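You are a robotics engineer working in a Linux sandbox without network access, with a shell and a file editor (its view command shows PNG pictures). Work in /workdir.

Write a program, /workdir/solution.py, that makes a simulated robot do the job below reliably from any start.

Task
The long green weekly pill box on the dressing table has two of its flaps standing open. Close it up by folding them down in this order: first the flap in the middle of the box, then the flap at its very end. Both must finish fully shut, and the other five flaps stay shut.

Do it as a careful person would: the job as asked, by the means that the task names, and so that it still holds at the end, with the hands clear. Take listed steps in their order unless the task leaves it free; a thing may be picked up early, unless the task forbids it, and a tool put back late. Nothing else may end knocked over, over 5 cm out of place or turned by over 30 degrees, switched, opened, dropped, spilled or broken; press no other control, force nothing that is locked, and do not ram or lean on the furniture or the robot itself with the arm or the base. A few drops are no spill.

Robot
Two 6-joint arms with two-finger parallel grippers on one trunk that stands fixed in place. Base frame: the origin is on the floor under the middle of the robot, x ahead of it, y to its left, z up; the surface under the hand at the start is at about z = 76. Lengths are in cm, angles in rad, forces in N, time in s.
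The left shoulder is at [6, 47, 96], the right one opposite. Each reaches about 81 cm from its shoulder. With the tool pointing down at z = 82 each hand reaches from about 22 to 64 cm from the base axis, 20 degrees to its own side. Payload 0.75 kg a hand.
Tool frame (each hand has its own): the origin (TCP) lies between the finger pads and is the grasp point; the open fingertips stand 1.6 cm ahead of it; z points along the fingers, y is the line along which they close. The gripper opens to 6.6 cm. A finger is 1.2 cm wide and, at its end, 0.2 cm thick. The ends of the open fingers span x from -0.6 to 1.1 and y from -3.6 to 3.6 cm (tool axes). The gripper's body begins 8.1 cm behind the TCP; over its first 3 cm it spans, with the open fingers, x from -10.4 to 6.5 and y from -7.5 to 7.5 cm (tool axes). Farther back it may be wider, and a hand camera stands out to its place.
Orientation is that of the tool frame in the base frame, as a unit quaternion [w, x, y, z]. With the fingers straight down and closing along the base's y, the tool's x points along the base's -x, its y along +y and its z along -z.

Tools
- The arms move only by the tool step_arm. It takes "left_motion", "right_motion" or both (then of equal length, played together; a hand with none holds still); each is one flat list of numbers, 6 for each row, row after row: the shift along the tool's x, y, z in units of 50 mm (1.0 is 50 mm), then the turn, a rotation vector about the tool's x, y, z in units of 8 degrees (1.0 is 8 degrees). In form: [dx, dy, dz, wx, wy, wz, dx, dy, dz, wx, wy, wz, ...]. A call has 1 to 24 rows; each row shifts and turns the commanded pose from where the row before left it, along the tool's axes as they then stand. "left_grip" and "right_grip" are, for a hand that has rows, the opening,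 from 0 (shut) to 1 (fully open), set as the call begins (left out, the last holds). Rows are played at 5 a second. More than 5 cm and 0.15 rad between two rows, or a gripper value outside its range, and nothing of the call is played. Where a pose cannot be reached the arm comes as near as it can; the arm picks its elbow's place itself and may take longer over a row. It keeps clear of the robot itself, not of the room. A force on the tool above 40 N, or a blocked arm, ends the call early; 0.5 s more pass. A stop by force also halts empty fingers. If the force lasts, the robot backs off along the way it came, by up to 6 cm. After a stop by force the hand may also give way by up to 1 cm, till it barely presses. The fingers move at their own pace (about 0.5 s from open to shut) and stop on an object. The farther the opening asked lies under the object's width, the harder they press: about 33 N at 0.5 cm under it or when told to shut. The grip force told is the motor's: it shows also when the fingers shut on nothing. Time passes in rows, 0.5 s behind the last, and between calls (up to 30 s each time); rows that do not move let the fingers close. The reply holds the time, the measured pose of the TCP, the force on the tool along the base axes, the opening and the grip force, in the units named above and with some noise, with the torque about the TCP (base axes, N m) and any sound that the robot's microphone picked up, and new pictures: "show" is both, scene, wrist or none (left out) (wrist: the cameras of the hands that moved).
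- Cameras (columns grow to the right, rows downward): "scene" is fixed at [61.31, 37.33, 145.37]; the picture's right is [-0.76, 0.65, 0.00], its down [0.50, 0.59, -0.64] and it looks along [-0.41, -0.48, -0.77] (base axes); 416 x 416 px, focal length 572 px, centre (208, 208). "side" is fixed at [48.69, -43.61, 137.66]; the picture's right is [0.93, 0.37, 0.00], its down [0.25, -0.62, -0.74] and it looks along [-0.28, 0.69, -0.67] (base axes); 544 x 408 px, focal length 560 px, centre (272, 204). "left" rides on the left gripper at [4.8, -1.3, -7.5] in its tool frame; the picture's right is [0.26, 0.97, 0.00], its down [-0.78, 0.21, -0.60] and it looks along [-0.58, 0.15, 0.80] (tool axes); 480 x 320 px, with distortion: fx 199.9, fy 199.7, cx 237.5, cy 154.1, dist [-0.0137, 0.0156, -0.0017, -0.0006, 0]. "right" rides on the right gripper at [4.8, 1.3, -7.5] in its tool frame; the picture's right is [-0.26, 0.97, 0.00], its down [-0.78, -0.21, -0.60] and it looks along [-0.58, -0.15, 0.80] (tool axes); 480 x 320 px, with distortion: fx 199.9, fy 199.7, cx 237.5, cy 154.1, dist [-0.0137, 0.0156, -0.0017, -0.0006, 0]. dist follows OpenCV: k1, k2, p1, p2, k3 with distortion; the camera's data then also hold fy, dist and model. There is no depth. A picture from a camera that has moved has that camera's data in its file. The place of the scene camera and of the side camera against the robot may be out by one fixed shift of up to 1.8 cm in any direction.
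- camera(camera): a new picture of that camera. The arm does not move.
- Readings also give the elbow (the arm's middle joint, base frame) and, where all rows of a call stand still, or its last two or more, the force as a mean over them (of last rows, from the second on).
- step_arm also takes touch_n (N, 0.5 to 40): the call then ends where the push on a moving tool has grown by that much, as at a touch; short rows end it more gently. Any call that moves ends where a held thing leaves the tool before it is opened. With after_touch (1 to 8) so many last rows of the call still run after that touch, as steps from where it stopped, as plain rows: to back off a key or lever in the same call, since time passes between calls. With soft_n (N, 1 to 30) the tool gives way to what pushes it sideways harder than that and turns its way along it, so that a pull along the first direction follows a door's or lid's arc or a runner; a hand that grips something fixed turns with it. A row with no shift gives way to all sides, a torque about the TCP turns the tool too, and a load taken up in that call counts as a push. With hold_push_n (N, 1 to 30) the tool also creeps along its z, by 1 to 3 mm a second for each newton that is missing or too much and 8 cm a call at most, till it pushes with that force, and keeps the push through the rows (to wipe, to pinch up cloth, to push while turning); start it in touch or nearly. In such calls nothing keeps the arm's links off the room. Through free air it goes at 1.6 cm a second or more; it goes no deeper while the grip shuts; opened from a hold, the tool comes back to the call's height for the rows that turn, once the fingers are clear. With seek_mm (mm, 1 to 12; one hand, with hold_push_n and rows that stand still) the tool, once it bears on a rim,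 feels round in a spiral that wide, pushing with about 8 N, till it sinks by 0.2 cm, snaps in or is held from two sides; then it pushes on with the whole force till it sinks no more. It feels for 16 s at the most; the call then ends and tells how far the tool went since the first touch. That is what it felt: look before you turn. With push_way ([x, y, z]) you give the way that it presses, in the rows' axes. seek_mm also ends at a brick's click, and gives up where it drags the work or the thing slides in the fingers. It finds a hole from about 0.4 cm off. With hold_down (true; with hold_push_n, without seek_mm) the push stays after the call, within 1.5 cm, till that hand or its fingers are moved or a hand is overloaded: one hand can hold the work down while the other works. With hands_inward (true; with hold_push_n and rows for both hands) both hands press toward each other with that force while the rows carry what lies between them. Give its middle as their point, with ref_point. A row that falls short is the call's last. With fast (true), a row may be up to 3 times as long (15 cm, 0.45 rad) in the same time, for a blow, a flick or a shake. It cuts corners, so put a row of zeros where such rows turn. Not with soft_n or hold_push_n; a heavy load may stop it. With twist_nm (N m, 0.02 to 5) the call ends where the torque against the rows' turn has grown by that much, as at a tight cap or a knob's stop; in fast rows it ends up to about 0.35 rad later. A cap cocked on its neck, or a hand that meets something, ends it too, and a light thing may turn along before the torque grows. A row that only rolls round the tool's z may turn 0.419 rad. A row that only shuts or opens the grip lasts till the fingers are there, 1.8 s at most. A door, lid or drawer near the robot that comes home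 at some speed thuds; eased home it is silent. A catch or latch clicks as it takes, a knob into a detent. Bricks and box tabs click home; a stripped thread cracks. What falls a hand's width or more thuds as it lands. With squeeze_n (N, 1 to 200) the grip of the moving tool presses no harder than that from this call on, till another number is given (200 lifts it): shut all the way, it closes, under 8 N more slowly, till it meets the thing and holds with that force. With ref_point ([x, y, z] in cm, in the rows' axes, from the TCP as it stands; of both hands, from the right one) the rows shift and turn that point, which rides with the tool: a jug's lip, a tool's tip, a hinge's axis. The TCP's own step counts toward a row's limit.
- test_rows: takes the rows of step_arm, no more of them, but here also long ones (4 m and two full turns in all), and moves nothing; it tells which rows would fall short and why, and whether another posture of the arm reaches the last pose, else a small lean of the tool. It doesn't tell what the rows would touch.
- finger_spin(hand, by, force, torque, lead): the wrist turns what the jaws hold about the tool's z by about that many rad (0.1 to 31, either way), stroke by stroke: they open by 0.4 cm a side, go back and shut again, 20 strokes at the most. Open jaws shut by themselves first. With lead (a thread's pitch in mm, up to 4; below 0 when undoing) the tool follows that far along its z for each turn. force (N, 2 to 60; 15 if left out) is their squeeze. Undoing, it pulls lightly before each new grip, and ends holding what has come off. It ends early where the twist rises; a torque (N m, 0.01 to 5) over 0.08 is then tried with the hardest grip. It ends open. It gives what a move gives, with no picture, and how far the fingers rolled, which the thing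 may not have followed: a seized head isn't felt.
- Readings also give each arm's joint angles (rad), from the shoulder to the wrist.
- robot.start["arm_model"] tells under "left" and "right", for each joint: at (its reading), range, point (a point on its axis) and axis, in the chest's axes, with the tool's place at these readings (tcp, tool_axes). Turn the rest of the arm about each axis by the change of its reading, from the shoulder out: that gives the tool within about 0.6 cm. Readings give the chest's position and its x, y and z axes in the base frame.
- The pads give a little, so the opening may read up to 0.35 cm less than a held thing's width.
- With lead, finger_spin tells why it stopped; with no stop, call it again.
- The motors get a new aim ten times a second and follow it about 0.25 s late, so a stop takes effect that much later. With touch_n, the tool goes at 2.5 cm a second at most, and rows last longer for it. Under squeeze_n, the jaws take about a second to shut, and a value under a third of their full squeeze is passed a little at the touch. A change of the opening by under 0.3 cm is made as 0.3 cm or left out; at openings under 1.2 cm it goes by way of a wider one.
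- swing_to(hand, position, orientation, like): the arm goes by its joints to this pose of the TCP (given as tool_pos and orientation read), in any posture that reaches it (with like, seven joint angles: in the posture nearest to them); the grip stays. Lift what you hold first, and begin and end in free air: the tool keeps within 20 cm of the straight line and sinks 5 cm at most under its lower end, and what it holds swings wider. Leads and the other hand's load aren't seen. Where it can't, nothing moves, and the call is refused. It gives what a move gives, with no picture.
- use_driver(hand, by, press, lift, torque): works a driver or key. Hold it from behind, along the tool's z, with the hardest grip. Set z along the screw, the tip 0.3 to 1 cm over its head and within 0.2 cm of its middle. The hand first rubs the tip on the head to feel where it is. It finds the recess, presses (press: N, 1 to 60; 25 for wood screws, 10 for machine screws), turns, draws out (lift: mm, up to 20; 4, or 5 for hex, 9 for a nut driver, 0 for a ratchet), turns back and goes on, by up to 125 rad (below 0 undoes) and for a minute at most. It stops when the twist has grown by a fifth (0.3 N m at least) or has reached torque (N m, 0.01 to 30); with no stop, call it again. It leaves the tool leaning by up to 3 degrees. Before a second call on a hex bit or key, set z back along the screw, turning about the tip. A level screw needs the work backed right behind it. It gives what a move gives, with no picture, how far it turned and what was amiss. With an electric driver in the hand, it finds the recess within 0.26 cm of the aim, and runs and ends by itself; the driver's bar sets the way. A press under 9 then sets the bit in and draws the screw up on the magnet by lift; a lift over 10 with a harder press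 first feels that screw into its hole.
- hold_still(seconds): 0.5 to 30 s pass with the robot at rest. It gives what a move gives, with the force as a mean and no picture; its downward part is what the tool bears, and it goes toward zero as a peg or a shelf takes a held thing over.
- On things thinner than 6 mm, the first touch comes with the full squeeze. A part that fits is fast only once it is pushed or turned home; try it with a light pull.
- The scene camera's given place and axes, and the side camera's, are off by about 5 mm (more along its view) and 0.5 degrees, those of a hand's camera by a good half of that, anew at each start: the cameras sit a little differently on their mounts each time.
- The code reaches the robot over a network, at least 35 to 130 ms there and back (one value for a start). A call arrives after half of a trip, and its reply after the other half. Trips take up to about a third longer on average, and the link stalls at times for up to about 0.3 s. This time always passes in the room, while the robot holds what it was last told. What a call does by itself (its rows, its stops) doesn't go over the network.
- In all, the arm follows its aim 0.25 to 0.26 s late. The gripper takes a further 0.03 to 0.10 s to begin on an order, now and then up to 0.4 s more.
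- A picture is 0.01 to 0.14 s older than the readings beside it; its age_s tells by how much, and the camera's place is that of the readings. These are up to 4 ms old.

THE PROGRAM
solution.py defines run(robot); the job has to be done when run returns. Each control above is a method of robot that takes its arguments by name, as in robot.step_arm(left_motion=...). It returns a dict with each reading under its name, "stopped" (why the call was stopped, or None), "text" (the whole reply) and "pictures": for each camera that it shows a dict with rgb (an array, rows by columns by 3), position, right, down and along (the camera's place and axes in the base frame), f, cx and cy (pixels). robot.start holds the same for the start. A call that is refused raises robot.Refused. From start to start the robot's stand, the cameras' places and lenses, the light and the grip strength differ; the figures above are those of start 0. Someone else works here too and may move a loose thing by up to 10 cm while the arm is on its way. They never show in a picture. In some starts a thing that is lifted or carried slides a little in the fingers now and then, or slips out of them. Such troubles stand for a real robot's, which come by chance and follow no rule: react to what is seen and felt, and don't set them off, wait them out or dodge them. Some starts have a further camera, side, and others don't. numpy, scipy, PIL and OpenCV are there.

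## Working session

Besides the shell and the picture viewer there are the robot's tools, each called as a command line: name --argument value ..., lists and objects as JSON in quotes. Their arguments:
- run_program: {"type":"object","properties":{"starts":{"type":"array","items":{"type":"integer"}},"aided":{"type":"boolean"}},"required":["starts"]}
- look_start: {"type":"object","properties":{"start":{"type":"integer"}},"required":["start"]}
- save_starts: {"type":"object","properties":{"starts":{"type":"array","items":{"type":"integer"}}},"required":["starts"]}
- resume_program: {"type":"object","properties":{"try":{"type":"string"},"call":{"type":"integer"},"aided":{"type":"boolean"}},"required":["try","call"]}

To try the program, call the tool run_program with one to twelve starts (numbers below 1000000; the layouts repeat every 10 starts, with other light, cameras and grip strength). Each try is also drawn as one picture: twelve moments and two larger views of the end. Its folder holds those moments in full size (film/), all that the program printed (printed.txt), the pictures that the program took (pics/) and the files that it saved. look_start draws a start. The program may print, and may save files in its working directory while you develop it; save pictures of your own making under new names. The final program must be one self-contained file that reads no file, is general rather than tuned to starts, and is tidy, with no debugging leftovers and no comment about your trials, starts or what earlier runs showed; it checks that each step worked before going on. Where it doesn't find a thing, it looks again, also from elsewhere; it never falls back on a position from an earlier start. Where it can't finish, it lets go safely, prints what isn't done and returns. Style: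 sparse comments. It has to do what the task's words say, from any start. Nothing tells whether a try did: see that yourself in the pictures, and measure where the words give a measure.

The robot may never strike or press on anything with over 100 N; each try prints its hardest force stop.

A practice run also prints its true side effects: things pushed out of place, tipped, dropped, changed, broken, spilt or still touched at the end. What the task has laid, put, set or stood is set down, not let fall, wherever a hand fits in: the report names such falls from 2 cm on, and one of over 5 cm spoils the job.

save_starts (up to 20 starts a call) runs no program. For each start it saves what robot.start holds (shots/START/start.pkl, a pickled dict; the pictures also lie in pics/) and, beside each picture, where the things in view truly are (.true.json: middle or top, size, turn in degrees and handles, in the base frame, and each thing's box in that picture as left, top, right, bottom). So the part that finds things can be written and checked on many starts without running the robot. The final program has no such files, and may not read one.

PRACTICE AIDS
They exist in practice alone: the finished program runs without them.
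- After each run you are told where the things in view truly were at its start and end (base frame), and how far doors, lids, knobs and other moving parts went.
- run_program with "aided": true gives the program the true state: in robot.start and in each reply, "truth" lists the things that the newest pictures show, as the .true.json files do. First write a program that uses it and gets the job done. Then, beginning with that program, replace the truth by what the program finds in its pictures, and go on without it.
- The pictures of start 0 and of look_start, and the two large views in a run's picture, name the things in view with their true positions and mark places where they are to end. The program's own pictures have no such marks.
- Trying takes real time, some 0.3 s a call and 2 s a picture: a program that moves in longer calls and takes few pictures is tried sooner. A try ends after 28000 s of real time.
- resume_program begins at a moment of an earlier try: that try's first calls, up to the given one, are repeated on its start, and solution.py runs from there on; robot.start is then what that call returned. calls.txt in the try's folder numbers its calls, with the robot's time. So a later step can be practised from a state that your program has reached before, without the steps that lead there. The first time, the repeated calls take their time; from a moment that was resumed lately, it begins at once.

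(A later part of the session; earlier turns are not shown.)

```bash
cd /workdir; cat > tv.py <<'E'
import json,glob,pickle,sys
for s in range(20):
    d=pickle.load(open(f'shots/{s}/start.pkl','rb'))
    T={}
    for f in glob.glob(f'shots/{s}/pics/*.true.json'):
        j=json.load(open(f))
        items=j if isinstance(j,list) else j.get('things',j)
        for t in items:
            T[t['name']]=t
    print('START',s,list(d['pictures']),d['left_tool_pos'],d['right_tool_pos'],d['pictures']['scene']['position'], d['pictures'].get('side',{}).get('position'))
    for n,t in T.items():
        if 'pill' in n or 'day' in n: print('   ',{k:v for k,v in t.items() if k!='box'})
E
python3 tv.py | head -120
```

```text
START 0 ['scene', 'right', 'left', 'side'] [43.83, 25.44, 99.92] [32.44, -14.12, 103.64] [ 61.31  37.33 145.37] [ 48.69 -43.61 137.66]
    {'name': 'spare green wednesday lid', 'centre': [43.5, -2.0, 80.7], 'handles': [[43.9, -2.0, 82.8]], 'moves': 'turns', 'axis': [0.0, 1.0, 0.0], 'pivot': [43.0, -2.0, 78.4], 'now': 100.0, 'shut_open': [0.0, 115.0]}
    {'name': 'spare green sunday lid', 'centre': [43.5, 6.9, 80.7], 'handles': [[43.9, 6.9, 82.8]], 'moves': 'turns', 'axis': [0.0, 1.0, 0.0], 'pivot': [43.0, 6.9, 78.4], 'now': 100.0, 'shut_open': [0.0, 115.0]}
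    {'name': 'spare green saturday lid', 'centre': [40.7, -10.9, 78.6], 'handles': [[38.6, -10.9, 78.6]], 'moves': 'turns', 'axis': [0.0, 1.0, 0.0], 'pivot': [43.0, -10.9, 78.4], 'now': -0.0, 'shut_open': [0.0, 115.0]}
    {'name': 'spare green friday lid', 'centre': [40.7, -8.0, 78.6], 'handles': [[38.6, -8.0, 78.6]], 'moves': 'turns', 'axis': [0.0, 1.0, 0.0], 'pivot': [43.0, -8.0, 78.4], 'now': -0.0, 'shut_open': [0.0, 115.0]}
    {'name': 'spare green thursday lid', 'centre': [40.7, -5.0, 78.6], 'handles': [[38.6, -5.0, 78.6]], 'moves': 'turns', 'axis': [0.0, 1.0, 0.0], 'pivot': [43.0, -5.0, 78.4], 'now': -0.0, 'shut_open': [0.0, 115.0]}
    {'name': 'spare green monday lid', 'centre': [40.7, 3.9, 78.6], 'handles': [[38.6, 3.9, 78.6]], 'moves': 'turns', 'axis': [0.0, 1.0, 0.0], 'pivot': [43.0, 3.9, 78.4], 'now': -0.0, 'shut_open': [0.0, 115.0]}
    {'name': 'spare green tuesday lid', 'centre': [40.7, 1.0, 78.6], 'handles': [[38.6, 1.0, 78.6]], 'moves': 'turns', 'axis': [0.0, 1.0, 0.0], 'pivot': [43.0, 1.0, 78.4], 'now': -0.0, 'shut_open': [0.0, 115.0]}
    {'name': 'pill organizer', 'centre': [41.0, -2.0, 77.2], 'size': [21.0, 4.0, 2.4], 'yaw': -90.0, 'tilt': 0, 'foot_top_z': [76.0, 78.4]}
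START 1 ['scene', 'right', 'left', 'side'] [34.59, 7.63, 102.4] [44.96, -30.16, 99.05] [ 72.59  -0.32 145.68] [-16.22 -41.6  139.19]
    {'name': 'spare green wednesday lid', 'centre': [38.5, -12.0, 80.7], 'handles': [[38.9, -12.0, 82.8]], 'moves': 'turns', 'axis': [0.0, 1.0, 0.0], 'pivot': [38.0, -12.0, 78.4], 'now': 100.0, 'shut_open': [0.0, 115.0]}
    {'name': 'spare green sunday lid', 'centre': [38.5, -3.1, 80.7], 'handles': [[38.9, -3.1, 82.8]], 'moves': 'turns', 'axis': [0.0, 1.0, 0.0], 'pivot': [38.0, -3.1, 78.4], 'now': 100.0, 'shut_open': [0.0, 115.0]}
    {'name': 'spare green saturday lid', 'centre': [35.7, -20.9, 78.6], 'handles': [[33.6, -20.9, 78.6]], 'moves': 'turns', 'axis': [0.0, 1.0, 0.0], 'pivot': [38.0, -20.9, 78.4], 'now': -0.0, 'shut_open': [0.0, 115.0]}
    {'name': 'spare green friday lid', 'centre': [35.7, -18.0, 78.6], 'handles': [[33.6, -18.0, 78.6]], 'moves': 'turns', 'axis': [0.0, 1.0, 0.0], 'pivot': [38.0, -18.0, 78.4], 'now': -0.0, 'shut_open': [0.0, 115.0]}
    {'name': 'spare green thursday lid', 'centre': [35.7, -15.0, 78.6], 'handles': [[33.6, -15.0, 78.6]], 'moves': 'turns', 'axis': [0.0, 1.0, 0.0], 'pivot': [38.0, -15.0, 78.4], 'now': -0.0, 'shut_open': [0.0, 115.0]}
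    {'name': 'spare green monday lid', 'centre': [35.7, -6.1, 78.6], 'handles': [[33.6, -6.1, 78.6]], 'moves': 'turns', 'axis': [0.0, 1.0, 0.0], 'pivot': [38.0, -6.1, 78.4], 'now': -0.0, 'shut_open': [0.0, 115.0]}
    {'name': 'spare green tuesday lid', 'centre': [35.7, -9.0, 78.6], 'handles': [[33.6, -9.0, 78.6]], 'moves': 'turns', 'axis': [0.0, 1.0, 0.0], 'pivot': [38.0, -9.0, 78.4], 'now': -0.0, 'shut_open': [0.0, 115.0]}
START 2 ['scene', 'right', 'left', 'side'] [33.83, 10.4, 100.85] [32.37, -14.36, 103.66] [ 65.62  -4.88 142.32] [ -3.63  29.47 142.5 ]
    {'name': 'spare green wednesday lid', 'centre': [38.5, -7.0, 80.7], 'handles': [[38.9, -7.0, 82.8]], 'moves': 'turns', 'axis': [0.0, 1.0, 0.0], 'pivot': [38.0, -7.0, 78.4], 'now': 100.0, 'shut_open': [0.0, 115.0]}
    {'name': 'spare green sunday lid', 'centre': [38.5, 1.9, 80.7], 'handles': [[38.9, 1.9, 82.8]], 'moves': 'turns', 'axis': [0.0, 1.0, 0.0], 'pivot': [38.0, 1.9, 78.4], 'now': 100.0, 'shut_open': [0.0, 115.0]}
    {'name': 'spare green monday lid', 'centre': [35.7, -1.1, 78.6], 'handles': [[33.6, -1.1, 78.6]], 'moves': 'turns', 'axis': [0.0, 1.0, 0.0], 'pivot': [38.0, -1.1, 78.4], 'now': -0.0, 'shut_open': [0.0, 115.0]}
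    {'name': 'spare green saturday lid', 'centre': [35.7, -15.9, 78.6], 'handles': [[33.6, -15.9, 78.6]], 'moves': 'turns', 'axis': [0.0, 1.0, 0.0], 'pivot': [38.0, -15.9, 78.4], 'now': -0.0, 'shut_open': [0.0, 115.0]}
    {'name': 'spare green friday lid', 'centre': [35.7, -13.0, 78.6], 'handles': [[33.6, -13.0, 78.6]], 'moves': 'turns', 'axis': [0.0, 1.0, 0.0], 'pivot': [38.0, -13.0, 78.4], 'now': -0.0, 'shut_open': [0.0, 115.0]}
    {'name': 'spare green thursday lid', 'centre': [35.7, -10.0, 78.6], 'handles': [[33.6, -10.0, 78.6]], 'moves': 'turns', 'axis': [0.0, 1.0, 0.0], 'pivot': [38.0, -10.0, 78.4], 'now': -0.0, 'shut_open': [0.0, 115.0]}
    {'name': 'spare green tuesday lid', 'centre': [35.7, -4.0, 78.6], 'handles': [[33.6, -4.0, 78.6]], 'moves': 'turns', 'axis': [0.0, 1.0, 0.0], 'pivot': [38.0, -4.0, 78.4], 'now': -0.0, 'shut_open': [0.0, 115.0]}
    {'name': 'pill organizer', 'centre': [36.0, -7.0, 77.2], 'size': [21.0, 4.0, 2.4], 'yaw': -90.0, 'tilt': 0, 'foot_top_z': [76.0, 78.4]}
START 3 ['scene', 'right', 'left', 'side'] [36.16, 20.97, 97.61] [32.51, -14.12, 105.32] [ 7.6710e+01 -8.0000e-02  1.3644e+02] [ -2.37  39.91 136.68]
    {'name': 'spare green wednesday lid', 'centre': [43.5, -2.0, 80.7], 'handles': [[43.9, -2.0, 82.8]], 'moves': 'turns', 'axis': [0.0, 1.0, 0.0], 'pivot': [43.0, -2.0, 78.4], 'now': 100.0, 'shut_open': [0.0, 115.0]}
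    {'name': 'spare green sunday lid', 'centre': [43.5, 6.9, 80.7], 'handles': [[43.9, 6.9, 82.8]], 'moves': 'turns', 'axis': [0.0, 1.0, 0.0], 'pivot': [43.0, 6.9, 78.4], 'now': 100.0, 'shut_open': [0.0, 115.0]}
    {'name': 'spare green monday lid', 'centre': [40.7, 3.9, 78.6], 'handles': [[38.6, 3.9, 78.6]], 'moves': 'turns', 'axis': [0.0, 1.0, 0.0], 'pivot': [43.0, 3.9, 78.4], 'now': -0.0, 'shut_open': [0.0, 115.0]}
    {'name': 'spare green tuesday lid', 'centre': [40.7, 1.0, 78.6], 'handles': [[38.6, 1.0, 78.6]], 'moves': 'turns', 'axis': [0.0, 1.0, 0.0], 'pivot': [43.0, 1.0, 78.4], 'now': -0.0, 'shut_open': [0.0, 115.0]}
    {'name': 'spare green saturday lid', 'centre': [40.7, -10.9, 78.6], 'handles': [[38.6, -10.9, 78.6]], 'moves': 'turns', 'axis': [0.0, 1.0, 0.0], 'pivot': [43.0, -10.9, 78.4], 'now': -0.0, 'shut_open': [0.0, 115.0]}
    {'name': 'spare green friday lid', 'centre': [40.7, -8.0, 78.6], 'handles': [[38.6, -8.0, 78.6]], 'moves': 'turns', 'axis': [0.0, 1.0, 0.0], 'pivot': [43.0, -8.0, 78.4], 'now': -0.0, 'shut_open': [0.0, 115.0]}
    {'name': 'spare green thursday lid', 'centre': [40.7, -5.0, 78.6], 'handles': [[38.6, -5.0, 78.6]], 'moves': 'turns', 'axis': [0.0, 1.0, 0.0], 'pivot': [43.0, -5.0, 78.4], 'now': -0.0, 'shut_open': [0.0, 115.0]}
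    {'name': 'pill organizer', 'centre': [41.0, -2.0, 77.2], 'size': [21.0, 4.0, 2.4], 'yaw': -90.0, 'tilt': 0, 'foot_top_z': [76.0, 78.4]}
START 4 ['scene', 'right', 'left', 'side'] [39.98, 12.11, 96.77] [38.27, -26.45, 101.69] [  1.95  35.07 142.85] [ -3.75 -42.16 145.18]
    {'name': 'spare green wednesday lid', 'centre': [38.5, -12.0, 80.7], 'handles': [[38.9, -12.0, 82.8]], 'moves': 'turns', 'axis': [0.0, 1.0, 0.0], 'pivot': [38.0, -12.0, 78.4], 'now': 100.0, 'shut_open': [0.0, 115.0]}
    {'name': 'spare green sunday lid', 'centre': [38.5, -3.1, 80.7], 'handles': [[38.9, -3.1, 82.8]], 'moves': 'turns', 'axis': [0.0, 1.0, 0.0], 'pivot': [38.0, -3.1, 78.4], 'now': 100.0, 'shut_open': [0.0, 115.0]}
    {'name': 'spare green saturday lid', 'centre': [35.7, -20.9, 78.6], 'handles': [[33.6, -20.9, 78.6]], 'moves': 'turns', 'axis': [0.0, 1.0, 0.0], 'pivot': [38.0, -20.9, 78.4], 'now': -0.0, 'shut_open': [0.0, 115.0]}
    {'name': 'spare green friday lid', 'centre': [35.7, -18.0, 78.6], 'handles': [[33.6, -18.0, 78.6]], 'moves': 'turns', 'axis': [0.0, 1.0, 0.0], 'pivot': [38.0, -18.0, 78.4], 'now': -0.0, 'shut_open': [0.0, 115.0]}
    {'name': 'spare green thursday lid', 'centre': [35.7, -15.0, 78.6], 'handles': [[33.6, -15.0, 78.6]], 'moves': 'turns', 'axis': [0.0, 1.0, 0.0], 'pivot': [38.0, -15.0, 78.4], 'now': -0.0, 'shut_open': [0.0, 115.0]}
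    {'name': 'spare green monday lid', 'centre': [35.7, -6.1, 78.6], 'handles': [[33.6, -6.1, 78.6]], 'moves': 'turns', 'axis': [0.0, 1.0, 0.0], 'pivot': [38.0, -6.1, 78.4], 'now': -0.0, 'shut_open': [0.0, 115.0]}
    {'name': 'spare green tuesday lid', 'centre': [35.7, -9.0, 78.6], 'handles': [[33.6, -9.0, 78.6]], 'moves': 'turns', 'axis': [0.0, 1.0, 0.0], 'pivot': [38.0, -9.0, 78.4], 'now': -0.0, 'shut_open': [0.0, 115.0]}
    {'name': 'pill organizer', 'centre': [36.0, -12.0, 77.2], 'size': [21.0, 4.0, 2.4], 'yaw': -90.0, 'tilt': 0, 'foot_top_z': [76.0, 78.4]}
START 5 ['scene', 'right', 'left', 'side'] [34.47, 8.2, 103.95] [44.08, -23.93, 95.33] [ 65.74 -22.2  146.49] [ -1.66 -38.76 146.64]
    {'name': 'spare green wednesday lid', 'centre': [38.5, -7.0, 80.7], 'handles': [[38.9, -7.0, 82.8]], 'moves': 'turns', 'axis': [0.0, 1.0, 0.0], 'pivot': [38.0, -7.0, 78.4], 'now': 100.0, 'shut_open': [0.0, 115.0]}
    {'name': 'spare green sunday lid', 'centre': [38.5, 1.9, 80.7], 'handles': [[38.9, 1.9, 82.8]], 'moves': 'turns', 'axis': [0.0, 1.0, 0.0], 'pivot': [38.0, 1.9, 78.4], 'now': 100.0, 'shut_open': [0.0, 115.0]}
    {'name': 'spare green saturday lid', 'centre': [35.7, -15.9, 78.6], 'handles': [[33.6, -15.9, 78.6]], 'moves': 'turns', 'axis': [0.0, 1.0, 0.0], 'pivot': [38.0, -15.9, 78.4], 'now': -0.0, 'shut_open': [0.0, 115.0]}
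    {'name': 'spare green friday lid', 'centre': [35.7, -12.9, 78.6], 'handles': [[33.6, -12.9, 78.6]], 'moves': 'turns', 'axis': [0.0, 1.0, 0.0], 'pivot': [38.0, -12.9, 78.4], 'now': -0.0, 'shut_open': [0.0, 115.0]}
    {'name': 'spare green thursday lid', 'centre': [35.7, -10.0, 78.6], 'handles': [[33.6, -10.0, 78.6]], 'moves': 'turns', 'axis': [0.0, 1.0, 0.0], 'pivot': [38.0, -10.0, 78.4], 'now': -0.0, 'shut_open': [0.0, 115.0]}
    {'name': 'pill organizer', 'centre': [36.0, -7.0, 77.2], 'size': [21.0, 4.0, 2.4], 'yaw': -90.0, 'tilt': 0, 'foot_top_z': [76.0, 78.4]}
    {'name': 'spare green monday lid', 'centre': [35.7, -1.1, 78.6], 'handles': [[33.6, -1.1, 78.6]], 'moves': 'turns', 'axis': [0.0, 1.0, 0.0], 'pivot': [38.0, -1.1, 78.4], 'now': -0.0, 'shut_open': [0.0, 115.0]}
    {'name': 'spare green tuesday lid', 'centre': [35.7, -4.0, 78.6], 'handles': [[33.6, -4.0, 78.6]], 'moves': 'turns', 'axis': [0.0, 1.0, 0.0], 'pivot': [38.0, -4.0, 78.4], 'now': -0.0, 'shut_open': [0.0, 115.0]}
START 6 ['scene', 'right', 'left', 'side'] [32.42, 14.4, 100.98] [33.22, -12.2, 100.28] [ 77.15  -6.89 135.24] [ 38.09  56.07 126.01]
    {'name': 'spare green wednesday lid', 'centre': [43.5, -2.0, 80.7], 'handles': [[43.9, -2.0, 82.8]], 'moves': 'turns', 'axis': [0.0, 1.0, 0.0], 'pivot': [43.0, -2.0, 78.4], 'now': 100.0, 'shut_open': [0.0, 115.0]}
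    {'name': 'spare green sunday lid', 'centre': [43.5, 6.9, 80.7], 'handles': [[43.9, 6.9, 82.8]], 'moves': 'turns', 'axis': [0.0, 1.0, 0.0], 'pivot': [43.0, 6.9, 78.4], 'now': 100.0, 'shut_open': [0.0, 115.0]}
    {'name': 'spare green saturday lid', 'centre': [40.7, -10.9, 78.6], 'handles': [[38.6, -10.9, 78.6]], 'moves': 'turns', 'axis': [0.0, 1.0, 0.0], 'pivot': [43.0, -10.9, 78.4], 'now': -0.0, 'shut_open': [0.0, 115.0]}
    {'name': 'spare green friday lid', 'centre': [40.7, -8.0, 78.6], 'handles': [[38.6, -8.0, 78.6]], 'moves': 'turns', 'axis': [0.0, 1.0, 0.0], 'pivot': [43.0, -8.0, 78.4], 'now': -0.0, 'shut_open': [0.0, 115.0]}
    {'name': 'spare green thursday lid', 'centre': [40.7, -5.0, 78.6], 'handles': [[38.6, -5.0, 78.6]], 'moves': 'turns', 'axis': [0.0, 1.0, 0.0], 'pivot': [43.0, -5.0, 78.4], 'now': -0.0, 'shut_open': [0.0, 115.0]}
    {'name': 'spare green tuesday lid', 'centre': [40.7, 1.0, 78.6], 'handles': [[38.6, 1.0, 78.6]], 'moves': 'turns', 'axis': [0.0, 1.0, 0.0], 'pivot': [43.0, 1.0, 78.4], 'now': -0.0, 'shut_open': [0.0, 115.0]}
    {'name': 'spare green monday lid', 'centre': [40.7, 3.9, 78.6], 'handles': [[38.6, 3.9, 78.6]], 'moves': 'turns', 'axis': [0.0, 1.0, 0.0], 'pivot': [43.0, 3.9, 78.4], 'now': -0.0, 'shut_open': [0.0, 115.0]}
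    {'name': 'pill organizer', 'centre': [41.0, -2.0, 77.2], 'size': [21.0, 4.0, 2.4], 'yaw': -90.0, 'tilt': 0, 'foot_top_z': [76.0, 78.4]}
START 7 ['scene', 'right', 'left', 'side'] [35.05, 5.14, 99.99] [40.41, -30.86, 102.76] [-25.11 -45.21 127.34] [ 35.21 -67.95 132.52]
    {'name': 'spare green wednesday lid', 'centre': [38.5, -12.0, 80.7], 'handles': [[38.9, -12.0, 82.8]], 'moves': 'turns', 'axis': [0.0, 1.0, 0.0], 'pivot': [38.0, -12.0, 78.4], 'now': 100.0, 'shut_open': [0.0, 115.0]}
    {'name': 'spare green sunday lid', 'centre': [38.5, -3.1, 80.7], 'handles': [[38.9, -3.1, 82.8]], 'moves': 'turns', 'axis': [0.0, 1.0, 0.0], 'pivot': [38.0, -3.1, 78.4], 'now': 100.0, 'shut_open': [0.0, 115.0]}
    {'name': 'spare green monday lid', 'centre': [35.7, -6.1, 78.6], 'handles': [[33.6, -6.1, 78.6]], 'moves': 'turns', 'axis': [0.0, 1.0, 0.0], 'pivot': [38.0, -6.1, 78.4], 'now': -0.0, 'shut_open': [0.0, 115.0]}
    {'name': 'spare green tuesday lid', 'centre': [35.7, -9.0, 78.6], 'handles': [[33.6, -9.0, 78.6]], 'moves': 'turns', 'axis': [0.0, 1.0, 0.0], 'pivot': [38.0, -9.0, 78.4], 'now': -0.0, 'shut_open': [0.0, 115.0]}
    {'name': 'spare green saturday lid', 'centre': [35.7, -20.9, 78.6], 'handles': [[33.6, -20.9, 78.6]], 'moves': 'turns', 'axis': [0.0, 1.0, 0.0], 'pivot': [38.0, -20.9, 78.4], 'now': -0.0, 'shut_open': [0.0, 115.0]}
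    {'name': 'spare green friday lid', 'centre': [35.7, -18.0, 78.6], 'handles': [[33.6, -18.0, 78.6]], 'moves': 'turns', 'axis': [0.0, 1.0, 0.0], 'pivot': [38.0, -18.0, 78.4], 'now': -0.0, 'shut_open': [0.0, 115.0]}
    {'name': 'pill organizer', 'centre': [36.0, -12.0, 77.2], 'size': [21.0, 4.0, 2.4], 'yaw': -90.0, 'tilt': 0, 'foot_top_z': [76.0, 78.4]}
    {'name': 'spare green thursday lid', 'centre': [35.7, -15.0, 78.6], 'handles': [[33.6, -15.0, 78.6]], 'moves': 'turns', 'axis': [0.0, 1.0, 0.0], 'pivot': [38.0, -15.0, 78.4], 'now': -0.0, 'shut_open': [0.0, 115.0]}
START 8 ['scene', 'right', 'left', 'side'] [40.11, 11.7, 95.52] [38.01, -17.39, 95.66] [ 68.18 -15.21 140.16] [  2.18  38.01 139.25]
    {'name': 'spare green wednesday lid', 'centre': [38.5, -7.0, 80.7], 'handles': [[38.9, -7.0, 82.8]], 'moves': 'turns', 'axis': [0.0, 1.0, 0.0], 'pivot': [38.0, -7.0, 78.4], 'now': 100.0, 'shut_open': [0.0, 115.0]}
    {'name': 'spare green sunday lid', 'centre': [38.5, 1.9, 80.7], 'handles': [[38.9, 1.9, 82.8]], 'moves': 'turns', 'axis': [0.0, 1.0, 0.0], 'pivot': [38.0, 1.9, 78.4], 'now': 100.0, 'shut_open': [0.0, 115.0]}
    {'name': 'spare green saturday lid', 'centre': [35.7, -15.9, 78.6], 'handles': [[33.6, -15.9, 78.6]], 'moves': 'turns', 'axis': [0.0, 1.0, 0.0], 'pivot': [38.0, -15.9, 78.4], 'now': -0.0, 'shut_open': [0.0, 115.0]}
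    {'name': 'spare green friday lid', 'centre': [35.7, -13.0, 78.6], 'handles': [[33.6, -13.0, 78.6]], 'moves': 'turns', 'axis': [0.0, 1.0, 0.0], 'pivot': [38.0, -13.0, 78.4], 'now': -0.0, 'shut_open': [0.0, 115.0]}
    {'name': 'spare green thursday lid', 'centre': [35.7, -10.0, 78.6], 'handles': [[33.6, -10.0, 78.6]], 'moves': 'turns', 'axis': [0.0, 1.0, 0.0], 'pivot': [38.0, -10.0, 78.4], 'now': -0.0, 'shut_open': [0.0, 115.0]}
    {'name': 'pill organizer', 'centre': [36.0, -7.0, 77.2], 'size': [21.0, 4.0, 2.4], 'yaw': -90.0, 'tilt': 0, 'foot_top_z': [76.0, 78.4]}
    {'name': 'spare green tuesday lid', 'centre': [35.7, -4.0, 78.6], 'handles': [[33.6, -4.0, 78.6]], 'moves': 'turns', 'axis': [0.0, 1.0, 0.0], 'pivot': [38.0, -4.0, 78.4], 'now': -0.0, 'shut_open': [0.0, 115.0]}
    {'name': 'spare green monday lid', 'centre': [35.7, -1.1, 78.6], 'handles': [[33.6, -1.1, 78.6]], 'moves': 'turns', 'axis': [0.0, 1.0, 0.0], 'pivot': [38.0, -1.1, 78.4], 'now': -0.0, 'shut_open': [0.0, 115.0]}
START 9 ['scene', 'right', 'left', 'side'] [34.18, 9.2, 103.85] [34.23, -24.12, 105.04] [-13.88 -35.55 138.79] [ 70.76 -14.72 138.54]
    {'name': 'spare green wednesday lid', 'centre': [38.5, -12.0, 80.7], 'handles': [[38.9, -12.0, 82.8]], 'moves': 'turns', 'axis': [0.0, 1.0, 0.0], 'pivot': [38.0, -12.0, 78.4], 'now': 100.0, 'shut_open': [0.0, 115.0]}
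    {'name': 'spare green sunday lid', 'centre': [38.5, -3.1, 80.7], 'handles': [[38.9, -3.1, 82.8]], 'moves': 'turns', 'axis': [0.0, 1.0, 0.0], 'pivot': [38.0, -3.1, 78.4], 'now': 100.0, 'shut_open': [0.0, 115.0]}
    {'name': 'spare green saturday lid', 'centre': [35.7, -20.9, 78.6], 'handles': [[33.6, -20.9, 78.6]], 'moves': 'turns', 'axis': [0.0, 1.0, 0.0], 'pivot': [38.0, -20.9, 78.4], 'now': -0.0, 'shut_open': [0.0, 115.0]}
    {'name': 'spare green friday lid', 'centre': [35.7, -18.0, 78.6], 'handles': [[33.6, -18.0, 78.6]], 'moves': 'turns', 'axis': [0.0, 1.0, 0.0], 'pivot': [38.0, -18.0, 78.4], 'now': -0.0, 'shut_open': [0.0, 115.0]}
    {'name': 'spare green thursday lid', 'centre': [35.7, -15.0, 78.6], 'handles': [[33.6, -15.0, 78.6]], 'moves': 'turns', 'axis': [0.0, 1.0, 0.0], 'pivot': [38.0, -15.0, 78.4], 'now': -0.0, 'shut_open': [0.0, 115.0]}
    {'name': 'spare green monday lid', 'centre': [35.7, -6.1, 78.6], 'handles': [[33.6, -6.1, 78.6]], 'moves': 'turns', 'axis': [0.0, 1.0, 0.0], 'pivot': [38.0, -6.1, 78.4], 'now': -0.0, 'shut_open': [0.0, 115.0]}
    {'name': 'spare green tuesday lid', 'centre': [35.7, -9.0, 78.6], 'handles': [[33.6, -9.0, 78.6]], 'moves': 'turns', 'axis': [0.0, 1.0, 0.0], 'pivot': [38.0, -9.0, 78.4], 'now': -0.0, 'shut_open': [0.0, 115.0]}
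    {'name': 'pill organizer', 'centre': [36.0, -12.0, 77.2], 'size': [21.0, 4.0, 2.4], 'yaw': -90.0, 'tilt': 0, 'foot_top_z': [76.0, 78.4]}
START 10 ['scene', 'right', 'left', 'side'] [33.07, 12.68, 104.75] [39.51, -13.61, 96.29] [ 64.61 -23.04 143.04] [ 37.31  49.25 134.35]
    {'name': 'spare green wednesday lid', 'centre': [43.5, -2.0, 80.7], 'handles': [[43.9, -2.0, 82.8]], 'moves': 'turns', 'axis': [0.0, 1.0, 0.0], 'pivot': [43.0, -2.0, 78.4], 'now': 100.0, 'shut_open': [0.0, 115.0]}
    {'name': 'spare green sunday lid', 'centre': [43.5, 6.9, 80.7], 'handles': [[43.9, 6.9, 82.8]], 'moves': 'turns', 'axis': [0.0, 1.0, 0.0], 'pivot': [43.0, 6.9, 78.4], 'now': 100.0, 'shut_open': [0.0, 115.0]}
    {'name': 'spare green saturday lid', 'centre': [40.7, -10.9, 78.6], 'handles': [[38.6, -10.9, 78.6]], 'moves': 'turns', 'axis': [0.0, 1.0, 0.0], 'pivot': [43.0, -10.9, 78.4], 'now': -0.0, 'shut_open': [0.0, 115.0]}
    {'name': 'spare green friday lid', 'centre': [40.7, -7.9, 78.6], 'handles': [[38.6, -7.9, 78.6]], 'moves': 'turns', 'axis': [0.0, 1.0, 0.0], 'pivot': [43.0, -7.9, 78.4], 'now': -0.0, 'shut_open': [0.0, 115.0]}
    {'name': 'spare green thursday lid', 'centre': [40.7, -5.0, 78.6], 'handles': [[38.6, -5.0, 78.6]], 'moves': 'turns', 'axis': [0.0, 1.0, 0.0], 'pivot': [43.0, -5.0, 78.4], 'now': -0.0, 'shut_open': [0.0, 115.0]}
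    {'name': 'pill organizer', 'centre': [41.0, -2.0, 77.2], 'size': [21.0, 4.0, 2.4], 'yaw': -90.0, 'tilt': 0, 'foot_top_z': [76.0, 78.4]}
    {'name': 'spare green tuesday lid', 'centre': [40.7, 1.0, 78.6], 'handles': [[38.6, 1.0, 78.6]], 'moves': 'turns', 'axis': [0.0, 1.0, 0.0], 'pivot': [43.0, 1.0, 78.4], 'now': -0.0, 'shut_open': [0.0, 115.0]}
    {'name': 'spare green monday lid', 'centre': [40.7, 3.9, 78.6], 'handles': [[38.6, 3.9, 78.6]], 'moves': 'turns', 'axis': [0.0, 1.0, 0.0], 'pivot': [43.0, 3.9, 78.4], 'now': -0.0, 'shut_open': [0.0, 115.0]}
START 11 ['scene', 'right', 'left', 'side'] [34.87, 5.75, 98.6] [45.29, -33.57, 101.46] [ 72.82 -16.56 148.19] [ -7.49 -43.11 148.35]
    {'name': 'spare green wednesday lid', 'centre': [38.5, -12.0, 80.7], 'handles': [[38.9, -12.0, 82.8]], 'moves': 'turns', 'axis': [0.0, 1.0, 0.0], 'pivot': [38.0, -12.0, 78.4], 'now': 100.0, 'shut_open': [0.0, 115.0]}
    {'name': 'spare green sunday lid', 'centre': [38.5, -3.1, 80.7], 'handles': [[38.9, -3.1, 82.8]], 'moves': 'turns', 'axis': [0.0, 1.0, 0.0], 'pivot': [38.0, -3.1, 78.4], 'now': 100.0, 'shut_open': [0.0, 115.0]}
    {'name': 'spare green monday lid', 'centre': [35.7, -6.1, 78.6], 'handles': [[33.6, -6.1, 78.6]], 'moves': 'turns', 'axis': [0.0, 1.0, 0.0], 'pivot': [38.0, -6.1, 78.4], 'now': -0.0, 'shut_open': [0.0, 115.0]}
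    {'name': 'spare green tuesday lid', 'centre': [35.7, -9.0, 78.6], 'handles': [[33.6, -9.0, 78.6]], 'moves': 'turns', 'axis': [0.0, 1.0, 0.0], 'pivot': [38.0, -9.0, 78.4], 'now': -0.0, 'shut_open': [0.0, 115.0]}
    {'name': 'spare green saturday lid', 'centre': [35.7, -20.9, 78.6], 'handles': [[33.6, -20.9, 78.6]], 'moves': 'turns', 'axis': [0.0, 1.0, 0.0], 'pivot': [38.0, -20.9, 78.4], 'now': -0.0, 'shut_open': [0.0, 115.0]}
    {'name': 'pill organizer', 'centre': [36.0, -12.0, 77.2], 'size': [21.0, 4.0, 2.4], 'yaw': -90.0, 'tilt': 0, 'foot_top_z': [76.0, 78.4]}
    {'name': 'spare green thursday lid', 'centre': [35.7, -15.0, 78.6], 'handles': [[33.6, -15.0, 78.6]], 'moves': 'turns', 'axis': [0.0, 1.0, 0.0], 'pivot': [38.0, -15.0, 78.4], 'now': -0.0, 'shut_open': [0.0, 115.0]}
START 12 ['scene', 'right', 'left', 'side'] [33.29, 11.91, 98.13] [36.43, -20.47, 96.65] [ -2.79  31.62 140.26] [ 59.83  22.42 140.06]
    {'name': 'spare green wednesday lid', 'centre': [38.5, -7.0, 80.7], 'handles': [[38.9, -7.0, 82.8]], 'moves': 'turns', 'axis': [0.0, 1.0, 0.0], 'pivot': [38.0, -7.0, 78.4], 'now': 100.0, 'shut_open': [0.0, 115.0]}
    {'name': 'spare green sunday lid', 'centre': [38.5, 1.9, 80.7], 'handles': [[38.9, 1.9, 82.8]], 'moves': 'turns', 'axis': [0.0, 1.0, 0.0], 'pivot': [38.0, 1.9, 78.4], 'now': 100.0, 'shut_open': [0.0, 115.0]}
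    {'name': 'spare green saturday lid', 'centre': [35.7, -15.9, 78.6], 'handles': [[33.6, -15.9, 78.6]], 'moves': 'turns', 'axis': [0.0, 1.0, 0.0], 'pivot': [38.0, -15.9, 78.4], 'now': -0.0, 'shut_open': [0.0, 115.0]}
    {'name': 'spare green friday lid', 'centre': [35.7, -13.0, 78.6], 'handles': [[33.6, -13.0, 78.6]], 'moves': 'turns', 'axis': [0.0, 1.0, 0.0], 'pivot': [38.0, -13.0, 78.4], 'now': -0.0, 'shut_open': [0.0, 115.0]}
    {'name': 'spare green thursday lid', 'centre': [35.7, -10.0, 78.6], 'handles': [[33.6, -10.0, 78.6]], 'moves': 'turns', 'axis': [0.0, 1.0, 0.0], 'pivot': [38.0, -10.0, 78.4], 'now': -0.0, 'shut_open': [0.0, 115.0]}
    {'name': 'spare green monday lid', 'centre': [35.7, -1.1, 78.6], 'handles': [[33.6, -1.1, 78.6]], 'moves': 'turns', 'axis': [0.0, 1.0, 0.0], 'pivot': [38.0, -1.1, 78.4], 'now': -0.0, 'shut_open': [0.0, 115.0]}
    {'name': 'pill organizer', 'centre': [36.0, -7.0, 77.2], 'size': [21.0, 4.0, 2.4], 'yaw': -90.0, 'tilt': 0, 'foot_top_z': [76.0, 78.4]}
    {'name': 'spare green tuesday lid', 'centre': [35.7, -4.0, 78.6], 'handles': [[33.6, -4.0, 78.6]], 'moves': 'turns', 'axis': [0.0, 1.0, 0.0], 'pivot': [38.0, -4.0, 78.4], 'now': -0.0, 'shut_open': [0.0, 115.0]}
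START 13 ['scene', 'right', 'left', 'side'] [36.74, 20.02, 101.67] [34.05, -9.72, 103.31] [ 58.53  27.25 147.07] [ 48.57 -73.33 151.88]
    {'name': 'spare green wednesday lid', 'centre': [43.5, -2.0, 80.7], 'handles': [[43.9, -2.0, 82.8]], 'moves': 'turns', 'axis': [0.0, 1.0, 0.0], 'pivot': [43.0, -2.0, 78.4], 'now': 100.0, 'shut_open': [0.0, 115.0]}
    {'name': 'spare green sunday lid', 'centre': [43.5, 6.9, 80.7], 'handles': [[43.9, 6.9, 82.8]], 'moves': 'turns', 'axis': [0.0, 1.0, 0.0], 'pivot': [43.0, 6.9, 78.4], 'now': 100.0, 'shut_open': [0.0, 115.0]}
    {'name': 'spare green saturday lid', 'centre': [40.7, -10.9, 78.6], 'handles': [[38.6, -10.9, 78.6]], 'moves': 'turns', 'axis': [0.0, 1.0, 0.0], 'pivot': [43.0, -10.9, 78.4], 'now': -0.0, 'shut_open': [0.0, 115.0]}
    {'name': 'spare green friday lid', 'centre': [40.7, -7.9, 78.6], 'handles': [[38.6, -7.9, 78.6]], 'moves': 'turns', 'axis': [0.0, 1.0, 0.0], 'pivot': [43.0, -7.9, 78.4], 'now': -0.0, 'shut_open': [0.0, 115.0]}Traceback (most recent call last):
  File "/workdir/tv.py", line 12, in <module>
    if 'pill' in n or 'day' in n: print('   ',{k:v for k,v in t.items() if k!='box'})
                                  ~~~~~^^^^^^^^^^^^^^^^^^^^^^^^^^^^^^^^^^^^^^^^^^^^^^
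BrokenPipeError: [Errno 32] Broken pipe
```

```bash
cd /workdir; cat > mont.py <<'E'
import sys,pickle,numpy as np,cv2
def mont(ims,cols,path,size=None):
    h=max(i.shape[0] for i in ims);w=max(i.shape[1] for i in ims)
    rows=(len(ims)+cols-1)//cols
    M=np.zeros((rows*h,cols*w,3),np.uint8)
    for k,i in enumerate(ims):
        M[k//cols*h:k//cols*h+i.shape[0],k%cols*w:k%cols*w+i.shape[1]]=i
    cv2.imwrite(path,M[...,::-1])
if __name__=='__main__':
    for cam in ['scene','side','left','right']:
        ims=[]
        for s in range(12):
            d=pickle.load(open(f'shots/{s}/start.pkl','rb'))
            if cam in d['pictures']:
                im=d['pictures'][cam]['rgb'].copy()
                cv2.putText(im,str(s),(5,20),0,0.7,(255,255,0),2)
                ims.append(im)
        mont(ims,4 if cam=='scene' else 3,f'pics/m_{cam}.png')
E
python3 mont.py; python3 - <<'E'
import json,glob,pickle
for s in range(20):
    d=pickle.load(open(f'/workdir/shots/{s}/start.pkl','rb'))
    T={}
    for f in glob.glob(f'/workdir/shots/{s}/pics/*.true.json'):
        for t in json.load(open(f))['things']: T[t['name']]=t
    w=T['spare green wednesday lid']
    print(s,list(d['pictures'])[3:],w['pivot'],w['axis'],w['now'],'|',[(n,t['centre'],t.get('foot_top_z',t.get('top_z'))) for n,t in T.items() if 'day' not in n and 'pill' not in n and abs(t['centre'][0]-w['pivot'][0])<16 and abs(t['centre'][1]-w['pivot'][1])<24] if s<10 else '')
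E
```

```text
0 ['side'] [43.0, -2.0, 78.4] [0.0, 1.0, 0.0] 100.0 | [('eye shadow lid', [48.9, 10.0, 77.5], None), ('eye shadow', [49.0, 10.0, 76.5], [76.0, 77.1]), ('hair roller', [49.0, -13.0, 79.1], [76.0, 82.2]), ('remover pot lid', [58.0, -21.9, 79.4], None)]
1 ['side'] [38.0, -12.0, 78.4] [0.0, 1.0, 0.0] 100.0 | [('hair roller', [44.0, -23.0, 79.1], [76.0, 82.2]), ('remover pot lid', [53.0, -31.9, 79.4], None), ('remover pad pot', [53.0, -32.0, 77.5], [76.0, 79.1]), ('eye shadow lid', [43.9, 0.0, 77.5], None), ('eye shadow', [44.0, 0.0, 76.5], [76.0, 77.1])]
2 ['side'] [38.0, -7.0, 78.4] [0.0, 1.0, 0.0] 100.0 | [('eye shadow lid', [43.9, 5.0, 77.5], None), ('eye shadow', [44.0, 5.0, 76.5], [76.0, 77.1]), ('hair roller', [44.0, -18.0, 79.1], [76.0, 82.2]), ('remover pot lid', [53.0, -26.9, 79.4], None), ('remover pad pot', [53.0, -27.0, 77.5], [76.0, 79.1])]
3 ['side'] [43.0, -2.0, 78.4] [0.0, 1.0, 0.0] 100.0 | [('eye shadow lid', [48.9, 10.0, 77.5], None), ('eye shadow', [49.0, 10.0, 76.5], [76.0, 77.1]), ('hair roller', [49.0, -13.0, 79.1], [76.0, 82.2]), ('remover pot lid', [58.0, -21.9, 79.4], None), ('remover pad pot', [58.0, -22.0, 77.5], [76.0, 79.1])]
4 ['side'] [38.0, -12.0, 78.4] [0.0, 1.0, 0.0] 100.0 | [('eye shadow lid', [43.9, 0.0, 77.5], None), ('hair roller', [44.0, -23.0, 79.1], [76.0, 82.2]), ('eye shadow', [44.0, 0.0, 76.5], [76.0, 77.1]), ('remover pot lid', [53.0, -31.9, 79.4], None), ('remover pad pot', [53.0, -32.0, 77.5], [76.0, 79.1])]
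5 ['side'] [38.0, -7.0, 78.4] [0.0, 1.0, 0.0] 100.0 | [('hair roller', [44.0, -18.0, 79.1], [76.0, 82.2]), ('remover pot lid', [53.0, -26.9, 79.4], None), ('remover pad pot', [53.0, -27.0, 77.5], [76.0, 79.1]), ('eye shadow lid', [43.9, 5.0, 77.5], None), ('eye shadow', [44.0, 5.0, 76.5], [76.0, 77.1])]
6 ['side'] [43.0, -2.0, 78.4] [0.0, 1.0, 0.0] 100.0 | [('hair roller', [49.0, -13.0, 79.1], [76.0, 82.2]), ('eye shadow lid', [48.9, 10.0, 77.5], None), ('eye shadow', [49.0, 10.0, 76.5], [76.0, 77.1]), ('remover pot lid', [58.0, -21.9, 79.4], None), ('remover pad pot', [58.0, -22.0, 77.5], [76.0, 79.1])]
7 ['side'] [38.0, -12.0, 78.4] [0.0, 1.0, 0.0] 100.0 | [('eye shadow lid', [43.9, 0.0, 77.5], None), ('hair roller', [44.0, -23.0, 79.1], [76.0, 82.2]), ('eye shadow', [44.0, 0.0, 76.5], [76.0, 77.1]), ('remover pot lid', [53.0, -31.9, 79.4], None), ('remover pad pot', [53.0, -32.0, 77.5], [76.0, 79.1])]
8 ['side'] [38.0, -7.0, 78.4] [0.0, 1.0, 0.0] 100.0 | [('hair roller', [44.0, -18.0, 79.1], [76.0, 82.2]), ('eye shadow lid', [43.9, 5.0, 77.5], None), ('eye shadow', [44.0, 5.0, 76.5], [76.0, 77.1]), ('remover pot lid', [53.0, -26.9, 79.4], None), ('remover pad pot', [53.0, -27.0, 77.5], [76.0, 79.1])]
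9 ['side'] [38.0, -12.0, 78.4] [0.0, 1.0, 0.0] 100.0 | [('hair roller', [44.0, -23.0, 79.1], [76.0, 82.2]), ('eye shadow lid', [43.9, 0.0, 77.5], None), ('eye shadow', [44.0, 0.0, 76.5], [76.0, 77.1]), ('remover pot lid', [53.0, -31.9, 79.4], None), ('remover pad pot', [53.0, -32.0, 77.5], [76.0, 79.1])]
10 ['side'] [43.0, -2.0, 78.4] [0.0, 1.0, 0.0] 100.0 | 
11 ['side'] [38.0, -12.0, 78.4] [0.0, 1.0, 0.0] 100.0 | 
12 ['side'] [38.0, -7.0, 78.4] [0.0, 1.0, 0.0] 100.0 | 
13 ['side'] [43.0, -2.0, 78.4] [0.0, 1.0, 0.0] 100.0 | 
14 ['side'] [38.0, -12.0, 78.4] [0.0, 1.0, 0.0] 100.0 | 
15 ['side'] [38.0, -7.0, 78.4] [0.0, 1.0, 0.0] 100.0 | 
16 ['side'] [43.0, -2.0, 78.4] [0.0, 1.0, 0.0] 100.0 | 
17 ['side'] [38.0, -12.0, 78.4] [0.0, 1.0, 0.0] 100.0 | 
18 ['side'] [38.0, -7.0, 78.4] [0.0, 1.0, 0.0] 100.0 | 
19 ['side'] [38.0, -12.0, 78.4] [0.0, 1.0, 0.0] 100.0 | 
```

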